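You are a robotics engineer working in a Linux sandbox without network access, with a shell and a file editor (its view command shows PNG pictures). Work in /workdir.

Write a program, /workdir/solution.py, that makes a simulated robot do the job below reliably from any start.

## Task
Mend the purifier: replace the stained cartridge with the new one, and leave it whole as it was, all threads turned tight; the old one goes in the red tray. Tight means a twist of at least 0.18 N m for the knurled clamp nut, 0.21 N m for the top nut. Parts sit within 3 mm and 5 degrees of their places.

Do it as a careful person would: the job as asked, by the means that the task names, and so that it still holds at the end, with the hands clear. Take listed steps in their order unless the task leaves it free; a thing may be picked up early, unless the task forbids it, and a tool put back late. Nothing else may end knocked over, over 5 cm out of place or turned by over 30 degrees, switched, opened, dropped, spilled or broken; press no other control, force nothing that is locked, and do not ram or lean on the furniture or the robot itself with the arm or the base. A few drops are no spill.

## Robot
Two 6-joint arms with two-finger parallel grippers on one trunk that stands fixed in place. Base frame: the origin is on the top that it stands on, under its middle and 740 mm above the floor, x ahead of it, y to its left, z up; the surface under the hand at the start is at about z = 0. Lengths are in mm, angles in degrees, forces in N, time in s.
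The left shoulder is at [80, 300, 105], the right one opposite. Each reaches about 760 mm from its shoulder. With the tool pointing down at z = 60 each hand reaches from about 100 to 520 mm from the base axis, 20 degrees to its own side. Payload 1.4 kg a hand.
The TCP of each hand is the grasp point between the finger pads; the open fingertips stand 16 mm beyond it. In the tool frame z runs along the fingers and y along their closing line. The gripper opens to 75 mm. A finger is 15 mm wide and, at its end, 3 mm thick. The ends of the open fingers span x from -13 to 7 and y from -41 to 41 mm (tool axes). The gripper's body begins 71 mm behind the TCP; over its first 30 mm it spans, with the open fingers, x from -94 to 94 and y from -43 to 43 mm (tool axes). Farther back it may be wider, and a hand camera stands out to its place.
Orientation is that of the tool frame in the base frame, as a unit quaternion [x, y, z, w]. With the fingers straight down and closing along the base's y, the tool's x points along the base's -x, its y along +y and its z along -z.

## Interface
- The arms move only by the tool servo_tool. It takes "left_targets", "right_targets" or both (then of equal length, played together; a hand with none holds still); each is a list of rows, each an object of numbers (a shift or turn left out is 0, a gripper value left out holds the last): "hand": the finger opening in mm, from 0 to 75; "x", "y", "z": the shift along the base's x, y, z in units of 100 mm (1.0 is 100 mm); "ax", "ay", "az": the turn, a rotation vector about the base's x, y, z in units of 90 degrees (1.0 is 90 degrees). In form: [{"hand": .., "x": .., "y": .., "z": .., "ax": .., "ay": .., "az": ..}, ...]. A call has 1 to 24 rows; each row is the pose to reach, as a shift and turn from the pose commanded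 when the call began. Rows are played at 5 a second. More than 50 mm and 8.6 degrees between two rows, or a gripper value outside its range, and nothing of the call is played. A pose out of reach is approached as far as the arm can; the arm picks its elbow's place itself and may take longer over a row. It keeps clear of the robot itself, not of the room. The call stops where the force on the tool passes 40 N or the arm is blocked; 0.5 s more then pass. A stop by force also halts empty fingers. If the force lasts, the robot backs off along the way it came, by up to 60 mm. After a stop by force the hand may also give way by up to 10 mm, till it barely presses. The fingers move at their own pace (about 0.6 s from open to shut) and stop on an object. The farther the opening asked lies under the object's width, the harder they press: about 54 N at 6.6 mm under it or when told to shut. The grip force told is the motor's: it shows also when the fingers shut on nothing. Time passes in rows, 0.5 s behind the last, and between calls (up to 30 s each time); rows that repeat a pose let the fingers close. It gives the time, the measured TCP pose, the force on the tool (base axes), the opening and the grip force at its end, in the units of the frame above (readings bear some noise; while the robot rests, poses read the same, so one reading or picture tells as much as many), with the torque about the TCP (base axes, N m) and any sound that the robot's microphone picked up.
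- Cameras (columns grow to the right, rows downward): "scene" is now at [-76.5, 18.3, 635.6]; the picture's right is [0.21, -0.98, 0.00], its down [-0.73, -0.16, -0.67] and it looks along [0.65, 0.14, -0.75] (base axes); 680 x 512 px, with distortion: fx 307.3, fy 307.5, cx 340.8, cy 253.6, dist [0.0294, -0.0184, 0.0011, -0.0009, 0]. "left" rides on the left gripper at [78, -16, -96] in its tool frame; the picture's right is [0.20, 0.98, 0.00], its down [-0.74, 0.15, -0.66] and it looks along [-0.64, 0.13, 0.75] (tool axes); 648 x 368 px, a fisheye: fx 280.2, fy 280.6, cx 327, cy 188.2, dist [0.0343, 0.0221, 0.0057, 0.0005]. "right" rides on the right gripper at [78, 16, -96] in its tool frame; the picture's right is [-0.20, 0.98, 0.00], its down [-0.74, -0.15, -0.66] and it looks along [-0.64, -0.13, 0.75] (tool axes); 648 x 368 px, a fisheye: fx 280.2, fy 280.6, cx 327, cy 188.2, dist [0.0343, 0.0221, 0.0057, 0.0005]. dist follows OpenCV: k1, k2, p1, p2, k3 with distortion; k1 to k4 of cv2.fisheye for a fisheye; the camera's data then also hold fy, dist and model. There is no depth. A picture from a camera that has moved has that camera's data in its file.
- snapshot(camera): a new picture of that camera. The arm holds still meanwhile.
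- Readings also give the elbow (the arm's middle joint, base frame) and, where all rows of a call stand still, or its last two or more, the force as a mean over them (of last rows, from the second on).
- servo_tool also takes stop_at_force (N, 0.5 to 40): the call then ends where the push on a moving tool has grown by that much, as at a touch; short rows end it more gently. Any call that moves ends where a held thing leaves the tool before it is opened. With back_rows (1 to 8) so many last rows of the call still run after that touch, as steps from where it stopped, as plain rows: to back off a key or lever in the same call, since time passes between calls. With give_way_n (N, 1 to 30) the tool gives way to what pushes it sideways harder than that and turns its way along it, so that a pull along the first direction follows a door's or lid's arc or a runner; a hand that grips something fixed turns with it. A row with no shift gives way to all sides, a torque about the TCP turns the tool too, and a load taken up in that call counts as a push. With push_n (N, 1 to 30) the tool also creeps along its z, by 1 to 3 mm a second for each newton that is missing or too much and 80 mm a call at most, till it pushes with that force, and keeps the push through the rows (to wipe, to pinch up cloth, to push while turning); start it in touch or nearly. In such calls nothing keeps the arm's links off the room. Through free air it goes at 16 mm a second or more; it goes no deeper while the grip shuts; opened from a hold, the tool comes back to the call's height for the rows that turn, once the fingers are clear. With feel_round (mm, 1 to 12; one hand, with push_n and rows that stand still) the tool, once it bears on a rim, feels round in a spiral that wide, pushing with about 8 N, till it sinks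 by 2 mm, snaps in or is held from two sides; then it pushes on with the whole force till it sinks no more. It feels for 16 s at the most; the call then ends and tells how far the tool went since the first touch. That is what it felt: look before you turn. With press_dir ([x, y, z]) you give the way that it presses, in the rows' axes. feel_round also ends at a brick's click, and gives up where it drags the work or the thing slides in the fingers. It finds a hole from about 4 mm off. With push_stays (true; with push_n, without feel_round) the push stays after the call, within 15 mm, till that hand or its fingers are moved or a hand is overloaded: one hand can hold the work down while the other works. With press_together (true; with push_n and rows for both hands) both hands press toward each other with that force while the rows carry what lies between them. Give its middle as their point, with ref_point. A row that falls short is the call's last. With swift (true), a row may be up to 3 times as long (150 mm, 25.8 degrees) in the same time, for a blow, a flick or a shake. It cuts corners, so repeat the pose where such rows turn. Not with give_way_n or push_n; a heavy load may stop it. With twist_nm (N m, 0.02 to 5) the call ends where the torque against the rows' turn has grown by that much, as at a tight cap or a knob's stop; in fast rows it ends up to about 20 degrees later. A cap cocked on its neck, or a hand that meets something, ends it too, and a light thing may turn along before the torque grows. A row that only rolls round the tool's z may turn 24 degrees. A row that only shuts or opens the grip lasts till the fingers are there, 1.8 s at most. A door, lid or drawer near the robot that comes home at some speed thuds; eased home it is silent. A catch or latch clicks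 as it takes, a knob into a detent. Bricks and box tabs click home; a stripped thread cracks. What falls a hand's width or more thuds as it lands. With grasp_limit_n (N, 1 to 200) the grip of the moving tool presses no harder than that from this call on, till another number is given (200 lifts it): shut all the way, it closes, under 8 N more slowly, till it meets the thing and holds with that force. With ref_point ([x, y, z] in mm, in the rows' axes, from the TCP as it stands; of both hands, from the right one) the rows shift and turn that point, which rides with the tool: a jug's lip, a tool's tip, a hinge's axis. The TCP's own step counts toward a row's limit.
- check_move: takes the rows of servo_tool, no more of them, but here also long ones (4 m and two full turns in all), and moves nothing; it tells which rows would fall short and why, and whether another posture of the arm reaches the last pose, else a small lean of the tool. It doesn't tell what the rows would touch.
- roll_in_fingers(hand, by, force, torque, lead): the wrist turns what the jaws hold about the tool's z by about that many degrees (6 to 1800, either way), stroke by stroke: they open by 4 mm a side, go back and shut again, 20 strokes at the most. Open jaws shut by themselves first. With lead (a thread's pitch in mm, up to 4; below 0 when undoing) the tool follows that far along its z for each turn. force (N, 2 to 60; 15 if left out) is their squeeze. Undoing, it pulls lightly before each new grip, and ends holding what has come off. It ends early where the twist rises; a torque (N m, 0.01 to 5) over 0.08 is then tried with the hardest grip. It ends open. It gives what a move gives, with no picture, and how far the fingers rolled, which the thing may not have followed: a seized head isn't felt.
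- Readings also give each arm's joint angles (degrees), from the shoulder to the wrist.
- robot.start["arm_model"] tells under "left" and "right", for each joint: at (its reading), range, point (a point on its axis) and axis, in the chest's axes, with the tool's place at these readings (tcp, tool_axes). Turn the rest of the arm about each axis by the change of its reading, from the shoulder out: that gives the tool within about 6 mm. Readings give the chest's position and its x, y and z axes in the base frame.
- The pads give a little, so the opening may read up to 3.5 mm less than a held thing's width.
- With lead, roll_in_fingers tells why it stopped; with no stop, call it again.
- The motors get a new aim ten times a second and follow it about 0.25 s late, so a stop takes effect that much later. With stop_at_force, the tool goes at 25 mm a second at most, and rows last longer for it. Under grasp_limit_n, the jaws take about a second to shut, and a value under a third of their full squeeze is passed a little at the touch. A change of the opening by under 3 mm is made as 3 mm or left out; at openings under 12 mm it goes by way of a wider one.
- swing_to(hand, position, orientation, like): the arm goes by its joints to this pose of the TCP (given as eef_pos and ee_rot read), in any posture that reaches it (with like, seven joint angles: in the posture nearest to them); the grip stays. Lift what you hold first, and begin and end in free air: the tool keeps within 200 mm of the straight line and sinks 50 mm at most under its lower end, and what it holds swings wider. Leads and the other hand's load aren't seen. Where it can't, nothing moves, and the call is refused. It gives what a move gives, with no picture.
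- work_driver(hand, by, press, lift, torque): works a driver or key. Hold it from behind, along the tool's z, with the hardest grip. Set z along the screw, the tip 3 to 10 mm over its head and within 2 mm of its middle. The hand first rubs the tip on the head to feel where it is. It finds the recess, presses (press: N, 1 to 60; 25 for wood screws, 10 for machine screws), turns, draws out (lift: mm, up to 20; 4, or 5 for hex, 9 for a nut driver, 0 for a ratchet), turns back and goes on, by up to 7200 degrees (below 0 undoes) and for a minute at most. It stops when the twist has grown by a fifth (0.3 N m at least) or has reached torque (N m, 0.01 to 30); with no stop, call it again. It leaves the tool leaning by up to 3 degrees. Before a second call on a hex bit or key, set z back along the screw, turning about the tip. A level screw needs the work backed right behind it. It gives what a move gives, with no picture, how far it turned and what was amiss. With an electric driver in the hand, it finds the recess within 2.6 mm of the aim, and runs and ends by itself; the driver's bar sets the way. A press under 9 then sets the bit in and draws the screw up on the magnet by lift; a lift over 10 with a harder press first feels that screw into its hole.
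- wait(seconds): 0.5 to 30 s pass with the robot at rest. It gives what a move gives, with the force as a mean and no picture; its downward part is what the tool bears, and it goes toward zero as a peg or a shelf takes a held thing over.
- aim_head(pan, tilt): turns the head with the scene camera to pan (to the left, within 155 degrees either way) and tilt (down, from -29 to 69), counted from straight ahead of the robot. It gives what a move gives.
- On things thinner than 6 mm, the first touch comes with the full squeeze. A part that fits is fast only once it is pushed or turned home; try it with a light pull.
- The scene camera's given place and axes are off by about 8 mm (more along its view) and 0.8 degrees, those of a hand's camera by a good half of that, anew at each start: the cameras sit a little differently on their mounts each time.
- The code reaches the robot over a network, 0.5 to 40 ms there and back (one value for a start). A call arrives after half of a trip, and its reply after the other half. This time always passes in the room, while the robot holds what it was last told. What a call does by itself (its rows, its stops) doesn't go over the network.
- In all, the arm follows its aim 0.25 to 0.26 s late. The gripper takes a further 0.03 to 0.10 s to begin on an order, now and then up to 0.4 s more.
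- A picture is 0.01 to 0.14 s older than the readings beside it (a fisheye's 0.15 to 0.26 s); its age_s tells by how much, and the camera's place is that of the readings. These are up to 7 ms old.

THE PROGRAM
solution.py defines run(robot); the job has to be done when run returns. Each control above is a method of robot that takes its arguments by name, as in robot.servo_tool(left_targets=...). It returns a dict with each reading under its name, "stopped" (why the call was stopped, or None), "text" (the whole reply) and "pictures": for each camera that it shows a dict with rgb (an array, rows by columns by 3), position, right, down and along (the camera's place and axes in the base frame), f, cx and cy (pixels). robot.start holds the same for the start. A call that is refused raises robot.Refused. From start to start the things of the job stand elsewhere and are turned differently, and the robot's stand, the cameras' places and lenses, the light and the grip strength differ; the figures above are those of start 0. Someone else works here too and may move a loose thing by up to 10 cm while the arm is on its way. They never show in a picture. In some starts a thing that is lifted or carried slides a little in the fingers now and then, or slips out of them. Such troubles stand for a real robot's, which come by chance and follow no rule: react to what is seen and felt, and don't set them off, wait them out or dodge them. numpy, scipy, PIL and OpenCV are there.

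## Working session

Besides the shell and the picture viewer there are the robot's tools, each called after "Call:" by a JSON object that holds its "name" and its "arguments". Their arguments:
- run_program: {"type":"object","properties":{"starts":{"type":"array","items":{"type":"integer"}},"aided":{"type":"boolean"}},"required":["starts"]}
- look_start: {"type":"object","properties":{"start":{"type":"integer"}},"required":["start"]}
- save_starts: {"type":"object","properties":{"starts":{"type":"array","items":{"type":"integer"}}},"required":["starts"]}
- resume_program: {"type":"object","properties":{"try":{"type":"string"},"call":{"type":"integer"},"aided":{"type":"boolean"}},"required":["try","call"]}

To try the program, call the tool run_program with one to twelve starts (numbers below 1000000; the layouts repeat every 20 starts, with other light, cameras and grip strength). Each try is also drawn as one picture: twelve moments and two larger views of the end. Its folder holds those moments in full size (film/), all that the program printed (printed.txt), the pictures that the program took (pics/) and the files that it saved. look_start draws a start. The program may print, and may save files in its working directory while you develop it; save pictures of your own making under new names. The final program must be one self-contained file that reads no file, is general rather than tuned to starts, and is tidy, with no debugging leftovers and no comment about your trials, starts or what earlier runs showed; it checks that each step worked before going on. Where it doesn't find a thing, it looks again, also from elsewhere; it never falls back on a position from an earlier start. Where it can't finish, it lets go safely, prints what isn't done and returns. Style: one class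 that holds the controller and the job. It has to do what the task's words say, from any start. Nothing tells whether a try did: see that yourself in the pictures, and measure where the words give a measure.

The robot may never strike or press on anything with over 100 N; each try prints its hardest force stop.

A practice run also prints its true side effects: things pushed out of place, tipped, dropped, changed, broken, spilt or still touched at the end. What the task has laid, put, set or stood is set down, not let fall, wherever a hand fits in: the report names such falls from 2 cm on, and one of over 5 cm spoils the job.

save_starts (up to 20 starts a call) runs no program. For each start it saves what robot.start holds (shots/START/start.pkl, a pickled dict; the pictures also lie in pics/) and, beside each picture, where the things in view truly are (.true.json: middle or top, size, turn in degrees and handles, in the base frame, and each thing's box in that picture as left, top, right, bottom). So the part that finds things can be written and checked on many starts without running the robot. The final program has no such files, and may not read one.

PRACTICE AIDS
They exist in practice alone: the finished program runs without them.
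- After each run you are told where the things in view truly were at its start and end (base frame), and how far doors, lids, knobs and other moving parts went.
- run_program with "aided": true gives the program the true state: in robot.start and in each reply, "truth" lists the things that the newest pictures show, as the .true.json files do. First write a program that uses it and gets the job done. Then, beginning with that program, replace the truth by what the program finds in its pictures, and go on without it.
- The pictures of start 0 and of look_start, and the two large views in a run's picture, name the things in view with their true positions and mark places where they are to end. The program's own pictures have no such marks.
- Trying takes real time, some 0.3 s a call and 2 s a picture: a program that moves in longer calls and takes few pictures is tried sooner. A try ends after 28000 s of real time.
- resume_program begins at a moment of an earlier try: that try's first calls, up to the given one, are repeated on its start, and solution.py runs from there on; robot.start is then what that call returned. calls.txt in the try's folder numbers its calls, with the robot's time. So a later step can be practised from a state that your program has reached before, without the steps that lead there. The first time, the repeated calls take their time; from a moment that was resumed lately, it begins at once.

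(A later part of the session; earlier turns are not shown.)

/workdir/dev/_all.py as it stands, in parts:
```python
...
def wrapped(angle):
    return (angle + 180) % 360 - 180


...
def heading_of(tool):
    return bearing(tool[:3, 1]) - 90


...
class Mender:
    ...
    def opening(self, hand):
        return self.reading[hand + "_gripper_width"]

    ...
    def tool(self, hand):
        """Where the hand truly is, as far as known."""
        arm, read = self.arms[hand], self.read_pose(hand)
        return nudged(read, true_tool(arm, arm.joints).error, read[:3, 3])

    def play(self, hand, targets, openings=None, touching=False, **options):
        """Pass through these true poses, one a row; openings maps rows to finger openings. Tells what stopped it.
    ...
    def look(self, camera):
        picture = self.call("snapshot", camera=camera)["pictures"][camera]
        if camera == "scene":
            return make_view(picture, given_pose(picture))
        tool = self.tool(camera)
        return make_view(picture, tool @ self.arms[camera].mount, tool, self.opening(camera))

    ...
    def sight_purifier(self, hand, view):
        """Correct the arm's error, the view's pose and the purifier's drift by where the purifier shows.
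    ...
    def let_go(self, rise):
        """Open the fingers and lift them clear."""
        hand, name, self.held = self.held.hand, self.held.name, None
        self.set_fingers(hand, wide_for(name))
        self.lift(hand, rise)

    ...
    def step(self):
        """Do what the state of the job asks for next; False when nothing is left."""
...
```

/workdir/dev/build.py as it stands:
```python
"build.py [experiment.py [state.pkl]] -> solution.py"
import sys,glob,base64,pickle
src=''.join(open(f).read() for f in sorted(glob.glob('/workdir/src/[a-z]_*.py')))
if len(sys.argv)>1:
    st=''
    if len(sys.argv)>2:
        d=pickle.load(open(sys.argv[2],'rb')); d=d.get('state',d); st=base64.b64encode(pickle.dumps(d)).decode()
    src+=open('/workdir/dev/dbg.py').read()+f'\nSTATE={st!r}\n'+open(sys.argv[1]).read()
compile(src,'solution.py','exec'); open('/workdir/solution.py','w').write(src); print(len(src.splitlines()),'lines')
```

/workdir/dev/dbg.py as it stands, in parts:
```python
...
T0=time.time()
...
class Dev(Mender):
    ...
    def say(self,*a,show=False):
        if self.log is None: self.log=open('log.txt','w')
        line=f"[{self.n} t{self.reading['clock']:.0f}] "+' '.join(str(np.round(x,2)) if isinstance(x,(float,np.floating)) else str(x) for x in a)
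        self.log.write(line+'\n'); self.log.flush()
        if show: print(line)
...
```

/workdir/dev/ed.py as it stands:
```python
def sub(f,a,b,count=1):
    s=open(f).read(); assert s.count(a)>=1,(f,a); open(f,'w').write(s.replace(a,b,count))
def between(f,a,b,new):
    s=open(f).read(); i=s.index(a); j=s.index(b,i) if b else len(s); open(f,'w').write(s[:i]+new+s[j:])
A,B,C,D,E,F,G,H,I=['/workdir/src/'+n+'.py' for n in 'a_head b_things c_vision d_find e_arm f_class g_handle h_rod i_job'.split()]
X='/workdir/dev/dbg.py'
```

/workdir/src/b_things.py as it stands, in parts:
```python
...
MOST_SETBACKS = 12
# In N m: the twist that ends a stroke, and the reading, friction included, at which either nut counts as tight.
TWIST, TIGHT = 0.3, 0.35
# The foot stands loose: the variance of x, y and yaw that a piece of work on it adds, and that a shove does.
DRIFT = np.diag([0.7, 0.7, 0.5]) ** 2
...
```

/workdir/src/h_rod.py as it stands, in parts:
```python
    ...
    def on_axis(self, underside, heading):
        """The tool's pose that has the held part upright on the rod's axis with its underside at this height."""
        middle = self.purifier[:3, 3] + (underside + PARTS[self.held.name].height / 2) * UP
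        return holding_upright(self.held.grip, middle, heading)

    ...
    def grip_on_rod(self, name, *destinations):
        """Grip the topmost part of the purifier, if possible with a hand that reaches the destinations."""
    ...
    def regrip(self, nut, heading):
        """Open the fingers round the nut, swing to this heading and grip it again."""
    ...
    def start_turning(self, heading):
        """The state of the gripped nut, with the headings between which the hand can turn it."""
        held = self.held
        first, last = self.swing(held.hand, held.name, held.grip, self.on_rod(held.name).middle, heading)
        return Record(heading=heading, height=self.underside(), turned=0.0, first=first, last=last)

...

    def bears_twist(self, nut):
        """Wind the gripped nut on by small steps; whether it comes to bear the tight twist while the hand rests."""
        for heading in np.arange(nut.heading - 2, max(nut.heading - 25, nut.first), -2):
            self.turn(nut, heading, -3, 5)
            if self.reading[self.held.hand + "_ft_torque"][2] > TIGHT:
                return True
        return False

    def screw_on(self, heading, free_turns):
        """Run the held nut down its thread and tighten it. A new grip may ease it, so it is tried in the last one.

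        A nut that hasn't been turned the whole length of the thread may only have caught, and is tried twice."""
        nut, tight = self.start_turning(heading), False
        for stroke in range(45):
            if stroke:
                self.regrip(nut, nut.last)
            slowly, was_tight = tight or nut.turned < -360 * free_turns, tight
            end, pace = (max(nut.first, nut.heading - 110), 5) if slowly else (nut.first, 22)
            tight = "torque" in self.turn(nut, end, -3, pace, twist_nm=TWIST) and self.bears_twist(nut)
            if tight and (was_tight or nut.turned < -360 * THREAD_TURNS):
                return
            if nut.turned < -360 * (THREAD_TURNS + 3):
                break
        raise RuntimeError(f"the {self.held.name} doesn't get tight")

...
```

```bash
cd /workdir; for s in 116 108 113 104; do echo == $s; grep -E "BREAK |turn -[0-9]+ h.*\(-3|DONE" runs/033_start$s/log.txt | sed 's/stopped in row \([0-9]*\).*measured one/STOP\1/; s/ hd [-0-9.]*//; s/(-3, 5)//; s/ t[0-9]*\]/]/' | cut -c1-215 | tail -n +1 | awk '/BREAK/||/STOP/||1' | head -$([ $s = 116 ] && echo 70 || echo 26); done
```

```text
== 116
[36]   turn -51 h134.4  STOP12 [ -0.5   0.2 134.4] F [0.7, 0.1, -0.4] T [0.0, 0.08, -0.06] w 30.7
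[37]   turn -51 h134.4   [ -0.4   0.1 134.3] F [-0.5, -1.3, -0.2] T [-0.06, -0.22, 0.11] w 30.7
[38]   turn -52 h134.4   [  0.   -0.1 134.3] F [0.0, -1.8, 1.5] T [0.0, -0.06, 0.25] w 30.7
[39]   turn -54 h134.4   [ -0.2  -0.1 134.4] F [-0.2, -0.9, 1.6] T [0.01, -0.23, 0.32] w 30.4
[40]   turn -56 h134.4   [ -0.3  -0.  134.4] F [0.6, -0.8, 1.2] T [0.01, 0.01, 0.37] w 30.4
[40]   DONE new
[52] BREAK top nut new turn [0.4, 0.6, 1.0, 1.7, 3.0, 3.7, 5.8, 9.2, 13.9, 19.3, 25.6, 32.7] Tz [-0.14, -0.21, -0.31, -0.36, -0.18, -0.38, -0.33, -0.29, -0.17, -0.1, -0.09, -0.05] w 30.4
[56]   turn -78 h134.6   [ -0.1  -0.3 134.7] F [0.0, 0.4, 2.2] T [-0.04, -0.04, 0.14] w 30.9
[58]   turn -88 h134.5  STOP3 [ -0.3  -0.3 135. ] F [-1.0, 0.2, -0.5] T [-0.15, 0.15, -0.03] w 30.7
[59]   turn -89 h134.5   [ -0.8  -0.1 134.9] F [1.6, 0.1, 3.9] T [0.09, 0.0, 0.18] w 30.7
[60]   turn -89 h134.5   [ -0.5  -0.2 134.9] F [-0.5, -0.7, 2.5] T [0.22, -0.25, 0.29] w 30.7
[61]   turn -91 h134.5   [ -0.6  -0.2 135. ] F [-0.3, 0.1, 1.8] T [0.12, -0.27, 0.26] w 30.7
[62]   turn -93 h134.5   [ -0.2  -0.3 135. ] F [-0.3, -1.1, 2.5] T [0.24, -0.18, 0.32] w 30.7
[63]   turn -95 h134.5   [ -0.3  -0.3 134.9] F [-0.4, -0.4, 3.6] T [0.19, -0.35, 0.36] w 30.7
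[63]   DONE new
[75] BREAK top nut new turn [1.3, 1.3, 2.6, 2.8, 3.3, 4.2, 6.2, 9.1, 13.6, 19.3, 25.0, 32.9] Tz [0.04, -0.05, -0.05, -0.29, -0.25, -0.26, -0.36, -0.26, -0.26, -0.11, -0.07, -0.06] w 30.7
[169]   turn -70 h105.0  STOP16 [  0.3   3.1 105.4] F [-0.2, 0.5, -0.9] T [-0.05, -0.04, -0.05] w 24.7
[170]   turn -71 h105.0   [  0.1   3.1 105.3] F [0.9, -0.8, 0.4] T [0.03, 0.16, 0.22] w 24.7
[171]   turn -72 h105.0   [  0.7   2.7 105.3] F [-0.5, 0.8, 1.2] T [-0.04, -0.19, 0.26] w 24.7
[172]   turn -74 h105.0   [  0.7   2.7 105.3] F [-0.1, 0.2, 0.4] T [-0.01, -0.17, 0.31] w 24.7
[173]   turn -76 h105.0   [  0.3   2.7 105.3] F [0.4, -0.3, 0.5] T [0.0, -0.1, 0.28] w 24.7
[176]   turn -114 h104.9  STOP9 [ -2.3   3.1 105.8] F [0.0, 0.9, 0.9] T [-0.33, 0.32, 0.03] w 23.1
[177]   turn -114 h104.9   [ -1.8   2.7 105.5] F [-1.5, 0.9, 0.8] T [-0.23, 0.06, 0.25] w 23.1
[178]   turn -116 h104.9   [ -1.6   3.1 105.4] F [0.1, 1.8, 2.0] T [-0.24, 0.04, 0.23] w 23.1
[180]   turn -117 h104.9   [ -2.4   3.5 105.8] F [1.3, 0.4, 3.8] T [-0.31, 0.29, 0.47] w 23.1
[180]   DONE new
[192] BREAK clamp nut new turn [0.9, 1.2, 2.3, 2.4, 3.1, 4.4, 6.6, 9.6, 14.0, 18.5, 25.1, 32.6] Tz [-0.15, -0.22, -0.13, -0.2, -0.36, -0.3, -0.27, -0.31, -0.24, -0.27, -0.17, -0.02] w 22.9
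[196]   turn -59 h105.5  STOP14 [  0.3  -0.1 105.4] F [-0.2, -0.1, 0.3] T [-0.23, 0.12, -0.04] w 23.4
[198]   turn -91 h105.4  STOP8 [ -1.6   2.  105.2] F [-1.6, -0.9, 0.2] T [0.15, -0.07, -0.06] w 23.1
[198]   DONE old
[210] BREAK clamp nut old turn [0.4, 1.2, 2.3, 3.5, 4.5, 5.5, 7.6, 10.2, 14.6, 19.1, 25.8, 32.6] Tz [-0.07, -0.16, -0.1, -0.12, -0.18, -0.11, -0.14, -0.1, -0.1, -0.09, -0.06, -0.04] w 23.1
[214]   turn -79 h105.1   [  0.4   0.8 105.6] F [0.5, -0.2, 2.7] T [-0.01, 0.04, 0.03] w 23.4
[216]   turn -114 h104.9  STOP8 [  0.3  -0.5 105.4] F [0.2, 0.0, -0.5] T [-0.01, 0.14, -0.04] w 23.4
[217]   turn -114 h104.9   [  0.2  -0.6 105.3] F [0.0, -0.6, 1.6] T [-0.08, 0.08, 0.17] w 23.4
[218]   turn -116 h104.9   [  0.1  -0.4 105.2] F [0.3, -0.7, 2.0] T [0.17, -0.14, 0.23] w 23.4
[219]   turn -117 h104.9   [ -0.   -0.3 105.2] F [0.6, -1.2, 3.0] T [0.15, -0.22, 0.22] w 23.4
[220]   turn -119 h104.9   [  0.1  -0.3 105.3] F [0.0, 0.0, 1.7] T [-0.07, -0.09, 0.25] w 23.4
[221]   turn -121 h104.9   [  0.2  -0.3 105.3] F [-0.2, -1.4, 2.4] T [0.13, -0.23, 0.33] w 23.4
[222]   turn -123 h104.9   [  0.1  -0.3 104.9] F [1.2, -0.5, 3.0] T [-0.04, -0.12, 0.33] w 23.4
[223]   turn -125 h104.9   [  0.1  -0.4 104.9] F [-0.1, -0.5, 1.8] T [0.13, -0.24, 0.28] w 23.4
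[224]   turn -127 h104.9   [  0.2  -0.4 104.9] F [0.0, -0.3, 1.7] T [0.02, -0.26, 0.29] w 23.4
[225]   turn -129 h104.9   [  0.4  -0.5 104.9] F [-0.6, -0.8, 2.0] T [0.03, -0.18, 0.31] w 23.4
[226]   turn -131 h104.9   [  0.3  -0.4 105. ] F [0.8, -1.5, 2.9] T [-0.03, 0.2, 0.39] w 23.4
[226]   DONE new
[238] BREAK clamp nut new turn [0.6, 0.7, 1.2, 1.9, 2.3, 3.1, 5.3, 8.7, 12.8, 18.5, 24.0, 30.6] Tz [-0.06, -0.14, -0.26, -0.28, -0.36, -0.4, -0.39, -0.26, -0.25, -0.25, -0.33, -0.29] w 23.4
[243]   turn -48 h105.2  STOP12 [  0.3  -0.6 105.3] F [-0.3, -0.2, 0.1] T [-0.1, 0.23, -0.04] w 23.4
[245]   turn -85 h105.1  STOP9 [ -2.1   2.  105.2] F [-0.8, -1.2, -0.7] T [0.17, -0.01, -0.07] w 23.1
[245]   DONE old
[257] BREAK clamp nut old turn [0.5, 1.2, 2.3, 3.3, 4.6, 5.2, 7.5, 10.3, 14.4, 19.5, 25.4, 32.5] Tz [-0.14, -0.11, -0.14, -0.14, -0.12, -0.1, -0.15, -0.14, -0.09, -0.08, -0.08, -0.09] w 23.1
[261]   turn -68 h105.2  STOP16 [  0.6  -0.5 105.6] F [-2.1, 0.0, 0.4] T [0.01, 0.0, 0.05] w 24.2
[262]   turn -68 h105.2   [ -0.   -0.1 105.3] F [-0.4, -0.8, 1.3] T [-0.02, -0.06, 0.2] w 24.2
[263]   turn -70 h105.2   [  0.3  -0.3 105.3] F [-0.3, -0.6, 3.0] T [-0.07, -0.22, 0.27] w 24.2
[264]   turn -72 h105.2   [  0.2  -0.2 105.3] F [-0.3, -1.5, 1.2] T [0.01, -0.16, 0.32] w 24.2
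[265]   turn -74 h105.2   [ -0.1  -0.1 105.3] F [1.4, -1.2, 2.2] T [0.16, 0.28, 0.38] w 24.2
[265]   DONE new
[277] BREAK clamp nut new turn [0.8, 1.4, 2.7, 3.4, 4.9, 6.1, 7.3, 8.8, 12.5, 18.4, 24.9, 32.5] Tz [0.07, 0.09, 0.04, 0.05, 0.08, 0.08, -0.06, -0.21, -0.25, -0.15, -0.06, -0.06] w 23.1
[281]   turn -79 h105.3   [ -0.1  -0.1 105.6] F [0.9, -0.3, 2.6] T [-0.05, 0.12, 0.14] w 24.7
[283]   turn -106 h105.2  STOP7 [ -1.    0.  105.5] F [-0.1, 0.2, 0.8] T [-0.09, 0.15, 0.0] w 24.2
[284]   turn -107 h105.2   [ -1.   -0.1 105.4] F [-0.4, 0.9, 1.9] T [-0.04, 0.06, 0.2] w 24.2
[285]   turn -108 h105.2   [ -0.7  -0.2 105.3] F [-0.1, 0.0, 2.4] T [0.08, -0.12, 0.3] w 24.2
[286]   turn -111 h105.2   [ -0.7  -0.  105.2] F [-0.9, -1.0, 1.4] T [0.07, -0.19, 0.2] w 24.2
[287]   turn -113 h105.2   [ -0.9   0.2 105.3] F [0.7, 0.5, 3.2] T [-0.13, 0.3, 0.18] w 24.2
[288]   turn -115 h105.2   [ -0.7   0.2 105.3] F [0.1, -0.1, 2.0] T [0.12, -0.11, 0.14] w 24.2
[289]   turn -117 h105.2   [ -0.8   0.3 105.3] F [-0.7, -1.2, 1.9] T [0.13, -0.14, 0.17] w 24.2
[290]   turn -119 h105.1   [ -0.8   0.3 105.2] F [0.3, 0.2, 3.8] T [0.03, -0.08, 0.18] w 24.2
[291]   turn -121 h105.1   [ -0.8   0.4 105.2] F [1.2, -0.1, 3.0] T [-0.11, 0.13, 0.24] w 24.2
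[292]   turn -123 h105.1   [ -0.5   0.7 105. ] F [1.0, 0.0, 2.1] T [0.0, 0.0, 0.19] w 24.2
[293]   turn -125 h105.1   [ -0.3   0.6 105. ] F [-0.9, 0.7, 2.9] T [0.02, -0.17, 0.23] w 24.2
[294]   turn -126 h105.1   [ -0.3   0.7 104.9] F [0.1, 0.5, 2.0] T [0.04, -0.06, 0.23] w 24.2
[295]   turn -128 h105.1   [ -0.6   1.  105. ] F [0.8, -0.4, 3.2] T [0.03, -0.07, 0.26] w 24.2
== 108
[42]   turn -67 h135.9  STOP16 [  1.7  -1.2 136.3] F [-0.6, -1.3, -0.2] T [0.03, 0.05, -0.08] w 30.8
[43]   turn -67 h135.9   [  1.1  -1.6 135.9] F [-0.8, 1.2, -0.2] T [-0.21, 0.05, 0.14] w 30.8
[44]   turn -68 h135.9   [  1.1  -1.6 135.9] F [-1.4, 0.3, -0.2] T [0.06, 0.0, 0.38] w 30.8
[44]   DONE new
[56] BREAK top nut new turn [0.5, 1.0, 1.5, 3.0, 3.5, 4.4, 6.7, 9.8, 13.6, 19.2, 25.7, 32.6] Tz [-0.09, -0.2, -0.26, -0.24, -0.23, -0.21, -0.21, -0.19, -0.2, -0.09, -0.04, -0.05] w 31.0
[60]   turn -62 h136.2  STOP15 [  0.7  -0.7 136.2] F [1.1, -0.9, 0.1] T [0.05, -0.01, -0.05] w 31.0
[61]   turn -62 h136.2   [  0.6  -0.9 136. ] F [0.1, -1.4, 3.1] T [0.06, -0.07, 0.15] w 31.0
[62]   turn -63 h136.2   [  0.8  -0.6 135.9] F [-1.7, 0.0, -0.3] T [0.12, -0.01, 0.28] w 31.0
[63]   turn -65 h136.2   [  0.7  -0.6 135.9] F [-2.5, 0.4, 0.7] T [0.0, -0.05, 0.39] w 31.0
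[63]   DONE new
[75] BREAK top nut new turn [0.3, 0.6, 1.0, 2.1, 3.3, 4.5, 6.6, 9.9, 14.1, 19.4, 25.6, 32.8] Tz [-0.11, -0.22, -0.26, -0.31, -0.27, -0.2, -0.18, -0.13, -0.11, -0.06, -0.05, -0.05] w 31.0
[177]   turn -33 h109.2  STOP8 [  2.4   0.8 109. ] F [-1.2, 0.7, 0.4] T [0.28, 0.08, -0.03] w 23.0
[178]   turn -34 h109.2   [  2.1   0.6 108.8] F [0.8, -1.2, 1.5] T [0.19, 0.06, 0.23] w 23.0
[179]   turn -35 h109.2   [  2.3   0.7 109. ] F [2.1, -3.3, 2.8] T [0.26, 0.07, 0.51] w 23.0
[179]   DONE new
[191] BREAK clamp nut new turn [0.5, 0.8, 1.4, 2.1, 2.7, 4.0, 6.4, 9.7, 13.6, 19.3, 25.6, 33.0] Tz [0.02, -0.08, -0.18, -0.17, -0.24, -0.25, -0.19, -0.17, -0.13, -0.07, -0.02, -0.04] w 23.0
[195]   turn -80 h110.3   [  0.1  -0.3 110.1] F [-0.2, -0.2, 1.7] T [-0.09, 0.06, -0.02] w 24.5
[197]   turn -116 h110.2  STOP9 [  2.6   1.1 110.6] F [0.3, -0.6, 0.6] T [0.07, 0.08, -0.01] w 23.0
[199]   turn -117 h110.2  STOP3 [ -0.8  -0.9 110.4] F [-1.0, 0.1, 0.7] T [0.15, 0.17, 0.13] w 23.5
[199]   DONE old
== 113
[42]   turn -28 h133.8  STOP7 [ -0.9   2.5 134. ] F [0.3, 0.3, -0.2] T [-0.05, 0.14, -0.06] w 30.6
[43]   turn -28 h133.8   [ -0.4   2.1 133.9] F [0.3, -0.8, 1.0] T [0.03, 0.17, 0.14] w 30.6
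[44]   turn -30 h133.8   [ -0.5   2.2 133.9] F [1.9, 0.4, 1.9] T [0.03, 0.14, 0.3] w 30.6
[45]   turn -31 h133.8   [ -0.5   2.2 133.9] F [2.1, -0.6, 2.3] T [0.01, 0.12, 0.37] w 30.6
[45]   DONE new
[57] BREAK top nut new turn [0.5, 0.7, 1.1, 1.9, 3.0, 4.1, 6.3, 9.6, 14.1, 19.2, 25.7, 33.0] Tz [-0.08, -0.21, -0.3, -0.3, -0.3, -0.24, -0.21, -0.18, -0.1, -0.11, 0.01, -0.06] w 30.6
[61]   turn -79 h133.7   [  0.    0.5 133.9] F [-2.1, -3.1, 0.2] T [0.25, -0.12, 0.1] w 30.6
[63]   turn -90 h133.7  STOP4 [ -1.3   0.3 134.1] F [-0.1, -0.5, 0.5] T [-0.14, 0.35, 0.01] w 31.0
[64]   turn -90 h133.7   [ -0.5  -0.1 134. ] F [1.3, -0.5, 2.6] T [-0.28, 0.34, 0.21] w 31.0
[65]   turn -91 h133.7   [ -0.2  -0.2 134. ] F [0.9, 0.9, 4.0] T [-0.14, 0.13, 0.29] w 31.0
[66]   turn -93 h133.7   [ -0.3  -0.1 134. ] F [2.5, 0.6, 3.2] T [-0.16, 0.43, 0.43] w 31.0
[66]   DONE new
[78] BREAK top nut new turn [0.8, 1.0, 2.0, 2.6, 3.7, 4.9, 7.3, 10.3, 14.5, 19.7, 26.6, 33.1] Tz [-0.13, -0.1, -0.13, -0.17, -0.16, -0.16, -0.25, -0.18, 0.0, -0.03, -0.02, 0.0] w 30.6
[191]   turn -36 h106.2  STOP9 [ -0.5   0.1 106.6] F [-0.8, 0.9, -0.8] T [-0.05, 0.12, -0.06] w 23.0
[192]   turn -36 h106.2   [ -0.8   0.3 106.3] F [0.7, -1.3, 5.3] T [-0.02, 0.09, 0.25] w 23.0
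[193]   turn -38 h106.2   [ -0.7   0.2 106.4] F [0.2, 0.3, 1.0] T [0.05, -0.1, 0.24] w 23.0
[194]   turn -40 h106.2   [ -0.5   0.1 106.3] F [0.6, 0.0, 2.1] T [0.01, -0.02, 0.34] w 23.0
[195]   turn -41 h106.1   [ -0.3  -0.2 106.3] F [0.7, -1.3, 1.9] T [-0.01, -0.13, 0.38] w 23.0
[195]   DONE new
[207] BREAK clamp nut new turn [0.3, 0.5, 1.0, 1.8, 3.1, 4.0, 6.4, 10.2, 14.4, 19.7, 25.6, 32.7] Tz [-0.1, -0.22, -0.25, -0.3, -0.28, -0.24, -0.22, -0.1, -0.11, -0.07, -0.01, -0.04] w 23.0
[211]   turn -75 h106.3  STOP17 [ -0.1   1.4 106.9] F [0.1, -0.4, 0.0] T [-0.02, 0.07, -0.09] w 24.8
[213]   turn -89 h106.2  STOP5 [ -2.5   2.2 106.5] F [-1.4, -0.9, -0.4] T [-0.06, 0.01, -0.1] w 23.0
[213]   DONE old
[225] BREAK clamp nut old turn [0.0, 1.0, 1.6, 2.6, 3.8, 4.7, 7.0, 10.0, 14.2, 19.8, 25.5, 32.8] Tz [-0.13, -0.15, -0.16, -0.19, -0.17, -0.11, -0.08, -0.13, -0.07, 0.02, -0.03, -0.05] w 23.0
== 104
[41]   turn -25 h135.7  STOP7 [ -0.1   1.9 136. ] F [0.1, 0.4, -0.6] T [0.05, 0.33, 0.06] w 30.7
[42]   turn -26 h135.7   [ -0.    1.5 135.7] F [0.2, -1.0, 0.3] T [-0.04, -0.04, 0.14] w 30.7
[43]   turn -27 h135.7   [  0.2   1.2 135.9] F [0.8, 0.2, 2.4] T [-0.01, 0.1, 0.33] w 30.7
[44]   turn -28 h135.7   [  0.    1.5 136. ] F [1.8, -0.5, 3.0] T [0.08, 0.44, 0.38] w 30.7
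[44]   DONE new
[56] BREAK top nut new turn [0.3, 0.6, 1.5, 2.6, 3.7, 4.5, 6.7, 9.6, 14.6, 19.2, 26.1, 32.8] Tz [-0.1, -0.29, -0.37, -0.35, -0.32, -0.31, -0.17, -0.09, -0.04, -0.01, -0.06, -0.02] w 30.7
[60]   turn -78 h137.3   [ -0.    0.3 137.8] F [0.5, -1.0, 0.0] T [0.17, 0.13, 0.22] w 30.7
[62]   turn -85 h137.3  STOP3 [ -0.8   1.1 138.2] F [-1.8, -1.0, -2.9] T [0.23, -0.39, -0.14] w 30.7
[63]   turn -85 h137.3   [ -0.    0.1 138.1] F [0.0, -0.3, 2.1] T [-0.02, -0.06, 0.12] w 30.7
[64]   turn -86 h137.3   [ -0.2   0.2 138.3] F [-0.5, -0.3, 2.3] T [0.19, -0.29, 0.22] w 30.7
[65]   turn -88 h137.3   [ -0.1   0.2 138.2] F [2.2, -0.2, 2.8] T [-0.12, 0.32, 0.35] w 30.7
[66]   turn -90 h137.3   [ -0.2   0.5 138.2] F [0.3, -0.7, 0.9] T [0.03, -0.21, 0.34] w 30.4
[67]   turn -91 h137.3   [ -0.6   0.8 137.8] F [-0.3, -1.0, 0.4] T [-0.02, 0.04, 0.43] w 30.4
[67]   DONE new
[79] BREAK top nut new turn [0.6, 0.9, 1.6, 2.0, 3.2, 4.4, 6.4, 9.8, 14.2, 17.9, 21.5, 25.4] Tz [-0.14, -0.32, -0.26, -0.43, -0.4, -0.32, -0.35, -0.21, -0.18, 0.09, -0.04, -0.05] w 30.7
[165]   turn -60 h106.9  STOP14 [ -0.1   2.2 107.6] F [0.9, 1.1, -0.5] T [-0.07, 0.18, -0.03] w 23.4
[166]   turn -60 h106.9   [  0.    1.7 107.2] F [0.8, -0.4, 0.8] T [-0.01, 0.05, 0.2] w 23.4
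[167]   turn -61 h106.9   [ -0.1   2.2 107.3] F [1.7, -0.7, 2.9] T [0.01, 0.07, 0.28] w 23.4
[168]   turn -63 h106.9   [  0.3   1.6 107.2] F [1.7, 0.0, 3.3] T [-0.12, 0.01, 0.32] w 23.4
[169]   turn -65 h106.9   [  0.2   1.8 107.3] F [-0.3, 0.6, 1.5] T [-0.1, 0.02, 0.36] w 23.4
[169]   DONE new
[181] BREAK clamp nut new turn [0.3, 0.9, 1.0, 2.2, 3.0, 4.3, 6.9, 9.7, 14.4, 19.6, 25.6, 32.9] Tz [-0.07, -0.25, -0.33, -0.27, -0.27, -0.26, -0.18, -0.15, -0.05, -0.08, -0.01, -0.07] w 23.4
[185]   turn -67 h107.3  STOP16 [ -0.4   0.6 108.1] F [0.3, 0.2, -0.3] T [-0.17, -0.04, 0.1] w 23.8
[187]   turn -70 h107.3  STOP3 [ -0.5   0.8 108.2] F [-0.1, 0.1, -1.0] T [0.03, 0.03, -0.03] w 24.8
[187]   DONE old
```

```bash
cd /workdir/dev; python - <<'E'
from ed import *
between(H,'    def bears_twist(self','    def screw_on(self','''    def bears_twist(self, nut):
        """Wind the gripped nut on by small steps; whether it bears the full twist at rest, step after step."""
        twists = []
        for heading in np.arange(nut.heading - 2, max(nut.heading - 45, nut.first), -2):
            self.turn(nut, heading, -5, 5)
            twists.append(self.reading[self.held.hand + "_ft_torque"][2])
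            if sum(twist > TWIST for twist in twists[-6:]) >= 5:
                print(f"The {self.held.name} bears a twist of {np.median(twists[-3:]):.2f} N m.")
                return True
        return False

''')
sub(B,'''# In N m: the twist that ends a stroke, and the reading, friction included, at which either nut counts as tight.
TWIST, TIGHT = 0.3, 0.35
''','''# The twist, in N m, that both nuts are tightened beyond; it leaves room for the joints' friction in the reading.
TWIST = 0.3
''')
E
cat > m2.py <<'E'
import random
_print=print
def print(*a):
    if 'bears' not in str(a[0]): _print(*a)
class Dev2(Dev):
    """tightens each nut several times and measures what undoes it in the same grip"""
    def turn(self,nut,*a,**k):
        self.nut=nut; return Dev.turn(self,nut,*a,**k)
    def state(self): return {}
    def breakaway(self):
        hand=self.held.hand; nut=self.nut; h=nut.heading; rows=[]; bore=self.reading[hand+'_ft_torque'][2]
        for k in [0,1,2,3,4,5,6.5,8,10,13,17,22,28]:
            if h+k>nut.last: break
            self.play(hand,[self.on_axis(nut.height-3,h+k)]*3,touching=True); nut.heading=h+k
            rows.append((wrapped(heading_of(self.tool(hand))-h),self.reading[hand+'_ft_torque'][2]))
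        a,t=np.array(rows).T
        self.say('BREAK',self.held.name,'turn',a.round(1).tolist(),'Tz',t.tolist(),'w',self.opening(hand))
        self.res.setdefault(self.held.name,[]).append(f'{bore:.2f}/{-t.min():.2f}')
    def cycles(self,name,n):
        global THREAD_TURNS
        heading=self.grip_on_rod(name); keep=THREAD_TURNS; nut=self.start_turning(heading); mid=heading
        for _ in range(n):
            self.regrip(nut,nut.first); self.turn(nut,min(nut.last,nut.first+self.rng.uniform(35,75)),0,5); heading=nut.last-self.rng.uniform(0,15); self.regrip(nut,heading)
            THREAD_TURNS=-0.1; self.screw_on(heading,-1); THREAD_TURNS=keep
            self.say('  DONE'); self.sight_purifier(self.held.hand,self.look(self.held.hand)); self.breakaway(); nut=self.nut
        self.regrip(nut,(nut.first+nut.last)/2); self.let_go(40); self.above_seat=0.0
def run(robot):
    m=Dev2(robot); m.res={}; m.rng=random.Random(int(robot.start['pictures']['scene']['rgb'].astype(float).sum()))
    try:
        m.step(); m.cycles('top nut',2)
        for _ in range(14):
            if m.stack[-1]=='clamp nut' and not m.held: break
            try: m.step()
            except RuntimeError as e: print(e)
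        m.cycles('clamp nut',4)
    except BaseException: m.say(traceback.format_exc()[-300:],show=True)
    m.say('END',m.res,f'wall {time.time()-T0:.0f}',show=True)
E
python build.py m2.py
```

```text
2076 lines
```

Call:
{"name": "run_program", "arguments": {"starts": [108,116,113,104,96,101]}}

```text
start 108: the program ran to its end; ended at 361 s after 211 calls; force stops 0; side effects: none; picture: runs/034_start108/film.png
truly, at the start (base frame, mm): purifier foot middle [400.0, 132.0, 72.0], turned -91.0 degrees; new cartridge middle [327.0, 438.0, 19.0], turned 17.0 degrees; purifier housing middle [400.0, 144.0, 79.0], turned -91.0 degrees; top nut middle [400.0, 144.0, 143.0], turned -91.0 degrees; scrap top [296.0, -116.0, 4.0], turned -88.0 degrees; spare board middle [310.0, 340.0, 10.0], turned -90.0 degrees; purifier leaflet middle [607.0, 230.0, 133.0], turned -93.0 degrees; red tray middle [296.0, -116.0, 15.0], turned -88.0 degrees
truly, at the end (base frame, mm): purifier foot middle [400.0, 131.0, 72.0], turned -89.0 degrees; new cartridge middle [225.0, 68.0, 35.0], turned -134.0 degrees; purifier housing middle [399.0, 144.0, 93.0], turned -94.0 degrees; top nut middle [145.0, -49.0, 9.0], turned -123.0 degrees; stained cartridge middle [399.0, 144.0, 59.0], turned -89.0 degrees; scrap top [296.0, -116.0, 4.0], turned -88.0 degrees; spare board middle [310.0, 340.0, 10.0], turned -90.0 degrees; red tray middle [296.0, -116.0, 15.0], turned -88.0 degrees; purifier leaflet middle [607.0, 230.0, 133.0], turned -93.0 degrees
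the housing slipped out of the fingers
[211 t361] ~^^^^^^
  File "solution.py", line 1220, in seek_purifier
    self.seek("purifier", self.spot_purifier)
    ~~~~~~~~~^^^^^^^^^^^^^^^^^^^^^^^^^^^^^^^^
  File "solution.py", line 1201, in seek
    raise RuntimeError(f"the {name} is nowhere to be seen")
RuntimeError: the purifier is nowhere to be seen

[211 t361] END {'top nut': ['0.53/0.48', '0.47/0.48']} wall 1723

start 116: the program ran to its end; ended at 501 s after 348 calls; force stops 0; side effects: none; picture: runs/034_start116/film.png
truly, at the start (base frame, mm): purifier foot middle [178.0, -76.0, 72.0], turned -70.0 degrees; new cartridge middle [242.0, 142.0, 43.0], turned 81.0 degrees; purifier housing middle [174.0, -65.0, 79.0], turned -70.0 degrees; top nut middle [174.0, -65.0, 143.0], turned -70.0 degrees; scrap top [216.0, -354.0, 4.0], turned -63.0 degrees; red tray middle [216.0, -354.0, 15.0], turned -63.0 degrees; purifier leaflet middle [478.0, 64.0, 133.0], turned -94.0 degrees; spare board middle [210.0, 140.0, 10.0], turned -90.0 degrees
truly, at the end (base frame, mm): purifier foot middle [188.0, -75.0, 72.0], turned -54.0 degrees; new cartridge middle [242.0, 142.0, 43.0], turned 81.0 degrees; pressure disc middle [181.0, -65.0, 100.0], turned -58.0 degrees; purifier housing middle [317.0, 416.0, 55.0], turned 32.0 degrees; knurled clamp nut middle [181.0, -65.0, 113.0], turned -76.0 degrees; top nut middle [375.0, -282.0, 9.0], turned -125.0 degrees; stained cartridge middle [181.0, -65.0, 59.0], turned -58.0 degrees; scrap top [216.0, -354.0, 4.0], turned -63.0 degrees; spare board middle [210.0, 140.0, 10.0], turned -90.0 degrees; red tray middle [216.0, -354.0, 15.0], turned -63.0 degrees; purifier leaflet middle [478.0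, 64.0, 133.0], turned -94.0 degrees
[348 t501] END {'top nut': ['0.45/0.43', '0.54/0.40'], 'clamp nut': ['0.41/0.29', '0.34/0.28', '0.50/0.32', '0.35/0.26']} wall 3278

start 113: the program ran to its end; ended at 444 s after 295 calls; force stops 0; side effects: none; picture: runs/034_start113/film.png
truly, at the start (base frame, mm): purifier foot middle [257.0, -50.0, 72.0], turned -124.0 degrees; new cartridge middle [369.0, 187.0, 19.0], turned -88.0 degrees; purifier housing middle [264.0, -39.0, 79.0], turned -124.0 degrees; top nut middle [264.0, -39.0, 143.0], turned -124.0 degrees; scrap top [267.0, -262.0, 4.0], turned -87.0 degrees; red tray middle [267.0, -262.0, 15.0], turned -87.0 degrees; purifier leaflet middle [524.0, 151.0, 133.0], turned -86.0 degrees; spare board middle [260.0, 190.0, 10.0], turned -90.0 degrees
truly, at the end (base frame, mm): 
[295 t444]  if who=='play' else who
  File "solution.py", line 847, in play
    self.check_hold(hand, stop)
    ~~~~~~~~~~~~~~~^^^^^^^^^^^^
  File "solution.py", line 856, in check_hold
    raise RuntimeError(f"the {held.name} slipped out of the fingers")
RuntimeError: the clamp nut slipped out of the fingers

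[295 t444] END {'top nut': ['0.44/0.41', '0.39/0.54'], 'clamp nut': ['0.34/0.29', '0.55/0.43', '0.62/0.60']} wall 2329

start 104: the program ran to its end; ended at 402 s after 267 calls; force stops 0; side effects: none; picture: runs/034_start104/film.png
truly, at the start (base frame, mm): purifier foot middle [372.0, -52.0, 72.0], turned -64.0 degrees; new cartridge middle [327.0, 158.0, 43.0], turned 100.0 degrees; purifier housing middle [367.0, -41.0, 79.0], turned -64.0 degrees; top nut middle [367.0, -41.0, 143.0], turned -64.0 degrees; scrap top [306.0, -307.0, 4.0], turned -91.0 degrees; red tray middle [306.0, -307.0, 15.0], turned -91.0 degrees; spare board middle [310.0, 190.0, 10.0], turned -90.0 degrees; purifier leaflet middle [583.0, 167.0, 133.0], turned -90.0 degrees
truly, at the end (base frame, mm): purifier foot middle [372.0, -52.0, 72.0], turned -63.0 degrees; new cartridge middle [327.0, 158.0, 43.0], turned 100.0 degrees; pressure disc middle [366.0, -42.0, 100.0], turned -61.0 degrees; purifier housing middle [290.0, -490.0, 55.0], turned -113.0 degrees; knurled clamp nut middle [367.0, -42.0, 113.0], turned -73.0 degrees; top nut middle [183.0, -72.0, 9.0], turned -61.0 degrees; stained cartridge middle [367.0, -42.0, 59.0], turned -64.0 degrees; scrap top [306.0, -307.0, 4.0], turned -91.0 degrees; spare board middle [310.0, 190.0, 10.0], turned -90.0 degrees; purifier leaflet middle [583.0, 167.0, 133.0], turned -90.0 degrees; red tray middle [306.0, -307.0, 15.0], turned -91.0 degrees
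[267 t402] END {'top nut': ['0.46/0.44', '0.60/0.43'], 'clamp nut': ['0.53/0.48', '0.64/0.34', '0.50/0.50', '0.56/-0.08']} wall 2181

start 96: the program ran to its end; ended at 443 s after 304 calls; force stops 0; side effects: none; picture: runs/034_start96/film.png
truly, at the start (base frame, mm): purifier foot middle [178.0, -76.0, 72.0], turned -70.0 degrees; new cartridge middle [242.0, 142.0, 43.0], turned 81.0 degrees; purifier housing middle [174.0, -65.0, 79.0], turned -70.0 degrees; top nut middle [174.0, -65.0, 143.0], turned -70.0 degrees; scrap top [216.0, -354.0, 4.0], turned -63.0 degrees; red tray middle [216.0, -354.0, 15.0], turned -63.0 degrees; purifier leaflet middle [478.0, 64.0, 133.0], turned -94.0 degrees; spare board middle [210.0, 140.0, 10.0], turned -90.0 degrees
truly, at the end (base frame, mm): purifier foot middle [205.0, -88.0, 72.0], turned 2.0 degrees; new cartridge middle [242.0, 142.0, 43.0], turned 81.0 degrees; pressure disc middle [193.0, -89.0, 100.0], turned 1.0 degrees; purifier housing middle [322.0, 405.0, 55.0], turned 31.0 degrees; knurled clamp nut middle [193.0, -88.0, 113.0], turned -7.0 degrees; top nut middle [373.0, -297.0, 9.0], turned -113.0 degrees; stained cartridge middle [193.0, -88.0, 59.0], turned 2.0 degrees; scrap top [216.0, -354.0, 4.0], turned -63.0 degrees; spare board middle [210.0, 140.0, 10.0], turned -90.0 degrees; red tray middle [216.0, -354.0, 15.0], turned -63.0 degrees; purifier leaflet middle [478.0, 64.0, 133.0], turned -94.0 degrees
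[304 t442] END {'top nut': ['0.45/0.41', '0.46/0.47'], 'clamp nut': ['0.52/0.45', '0.44/0.36', '0.61/0.36', '0.61/0.48']} wall 2410

start 101: the program ran to its end; ended at 451 s after 298 calls; force stops 0; side effects: none; picture: runs/034_start101/film.png
truly, at the start (base frame, mm): purifier foot middle [242.0, -68.0, 72.0], turned -122.0 degrees; new cartridge middle [276.0, 286.0, 19.0], turned -169.0 degrees; purifier housing middle [248.0, -58.0, 79.0], turned -122.0 degrees; top nut middle [248.0, -58.0, 143.0], turned -122.0 degrees; scrap top [245.0, -307.0, 4.0], turned -64.0 degrees; purifier leaflet middle [542.0, 209.0, 133.0], turned -87.0 degrees; red tray middle [245.0, -307.0, 15.0], turned -64.0 degrees; spare board middle [260.0, 190.0, 10.0], turned -90.0 degrees
truly, at the end (base frame, mm): purifier foot middle [242.0, -68.0, 72.0], turned -122.0 degrees; new cartridge middle [133.0, -6.0, 35.0], turned -26.0 degrees; pressure disc middle [248.0, -59.0, 100.0], turned -129.0 degrees; purifier housing middle [380.0, -459.0, 55.0], turned 152.0 degrees; knurled clamp nut middle [248.0, -58.0, 113.0], turned -131.0 degrees; top nut middle [395.0, -182.0, 9.0], turned 149.0 degrees; stained cartridge middle [248.0, -58.0, 59.0], turned -122.0 degrees; scrap top [245.0, -307.0, 4.0], turned -64.0 degrees; spare board middle [260.0, 190.0, 10.0], turned -90.0 degrees; red tray middle [245.0, -307.0, 15.0], turned -64.0 degrees; purifier leaflet middle [542.0, 209.0, 133.0], turned -87.0 degrees
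[298 t451] END {'top nut': ['0.48/0.50', '0.52/0.43'], 'clamp nut': ['0.67/0.39', '0.57/0.39', '0.47/0.42', '0.43/0.12']} wall 2323
```

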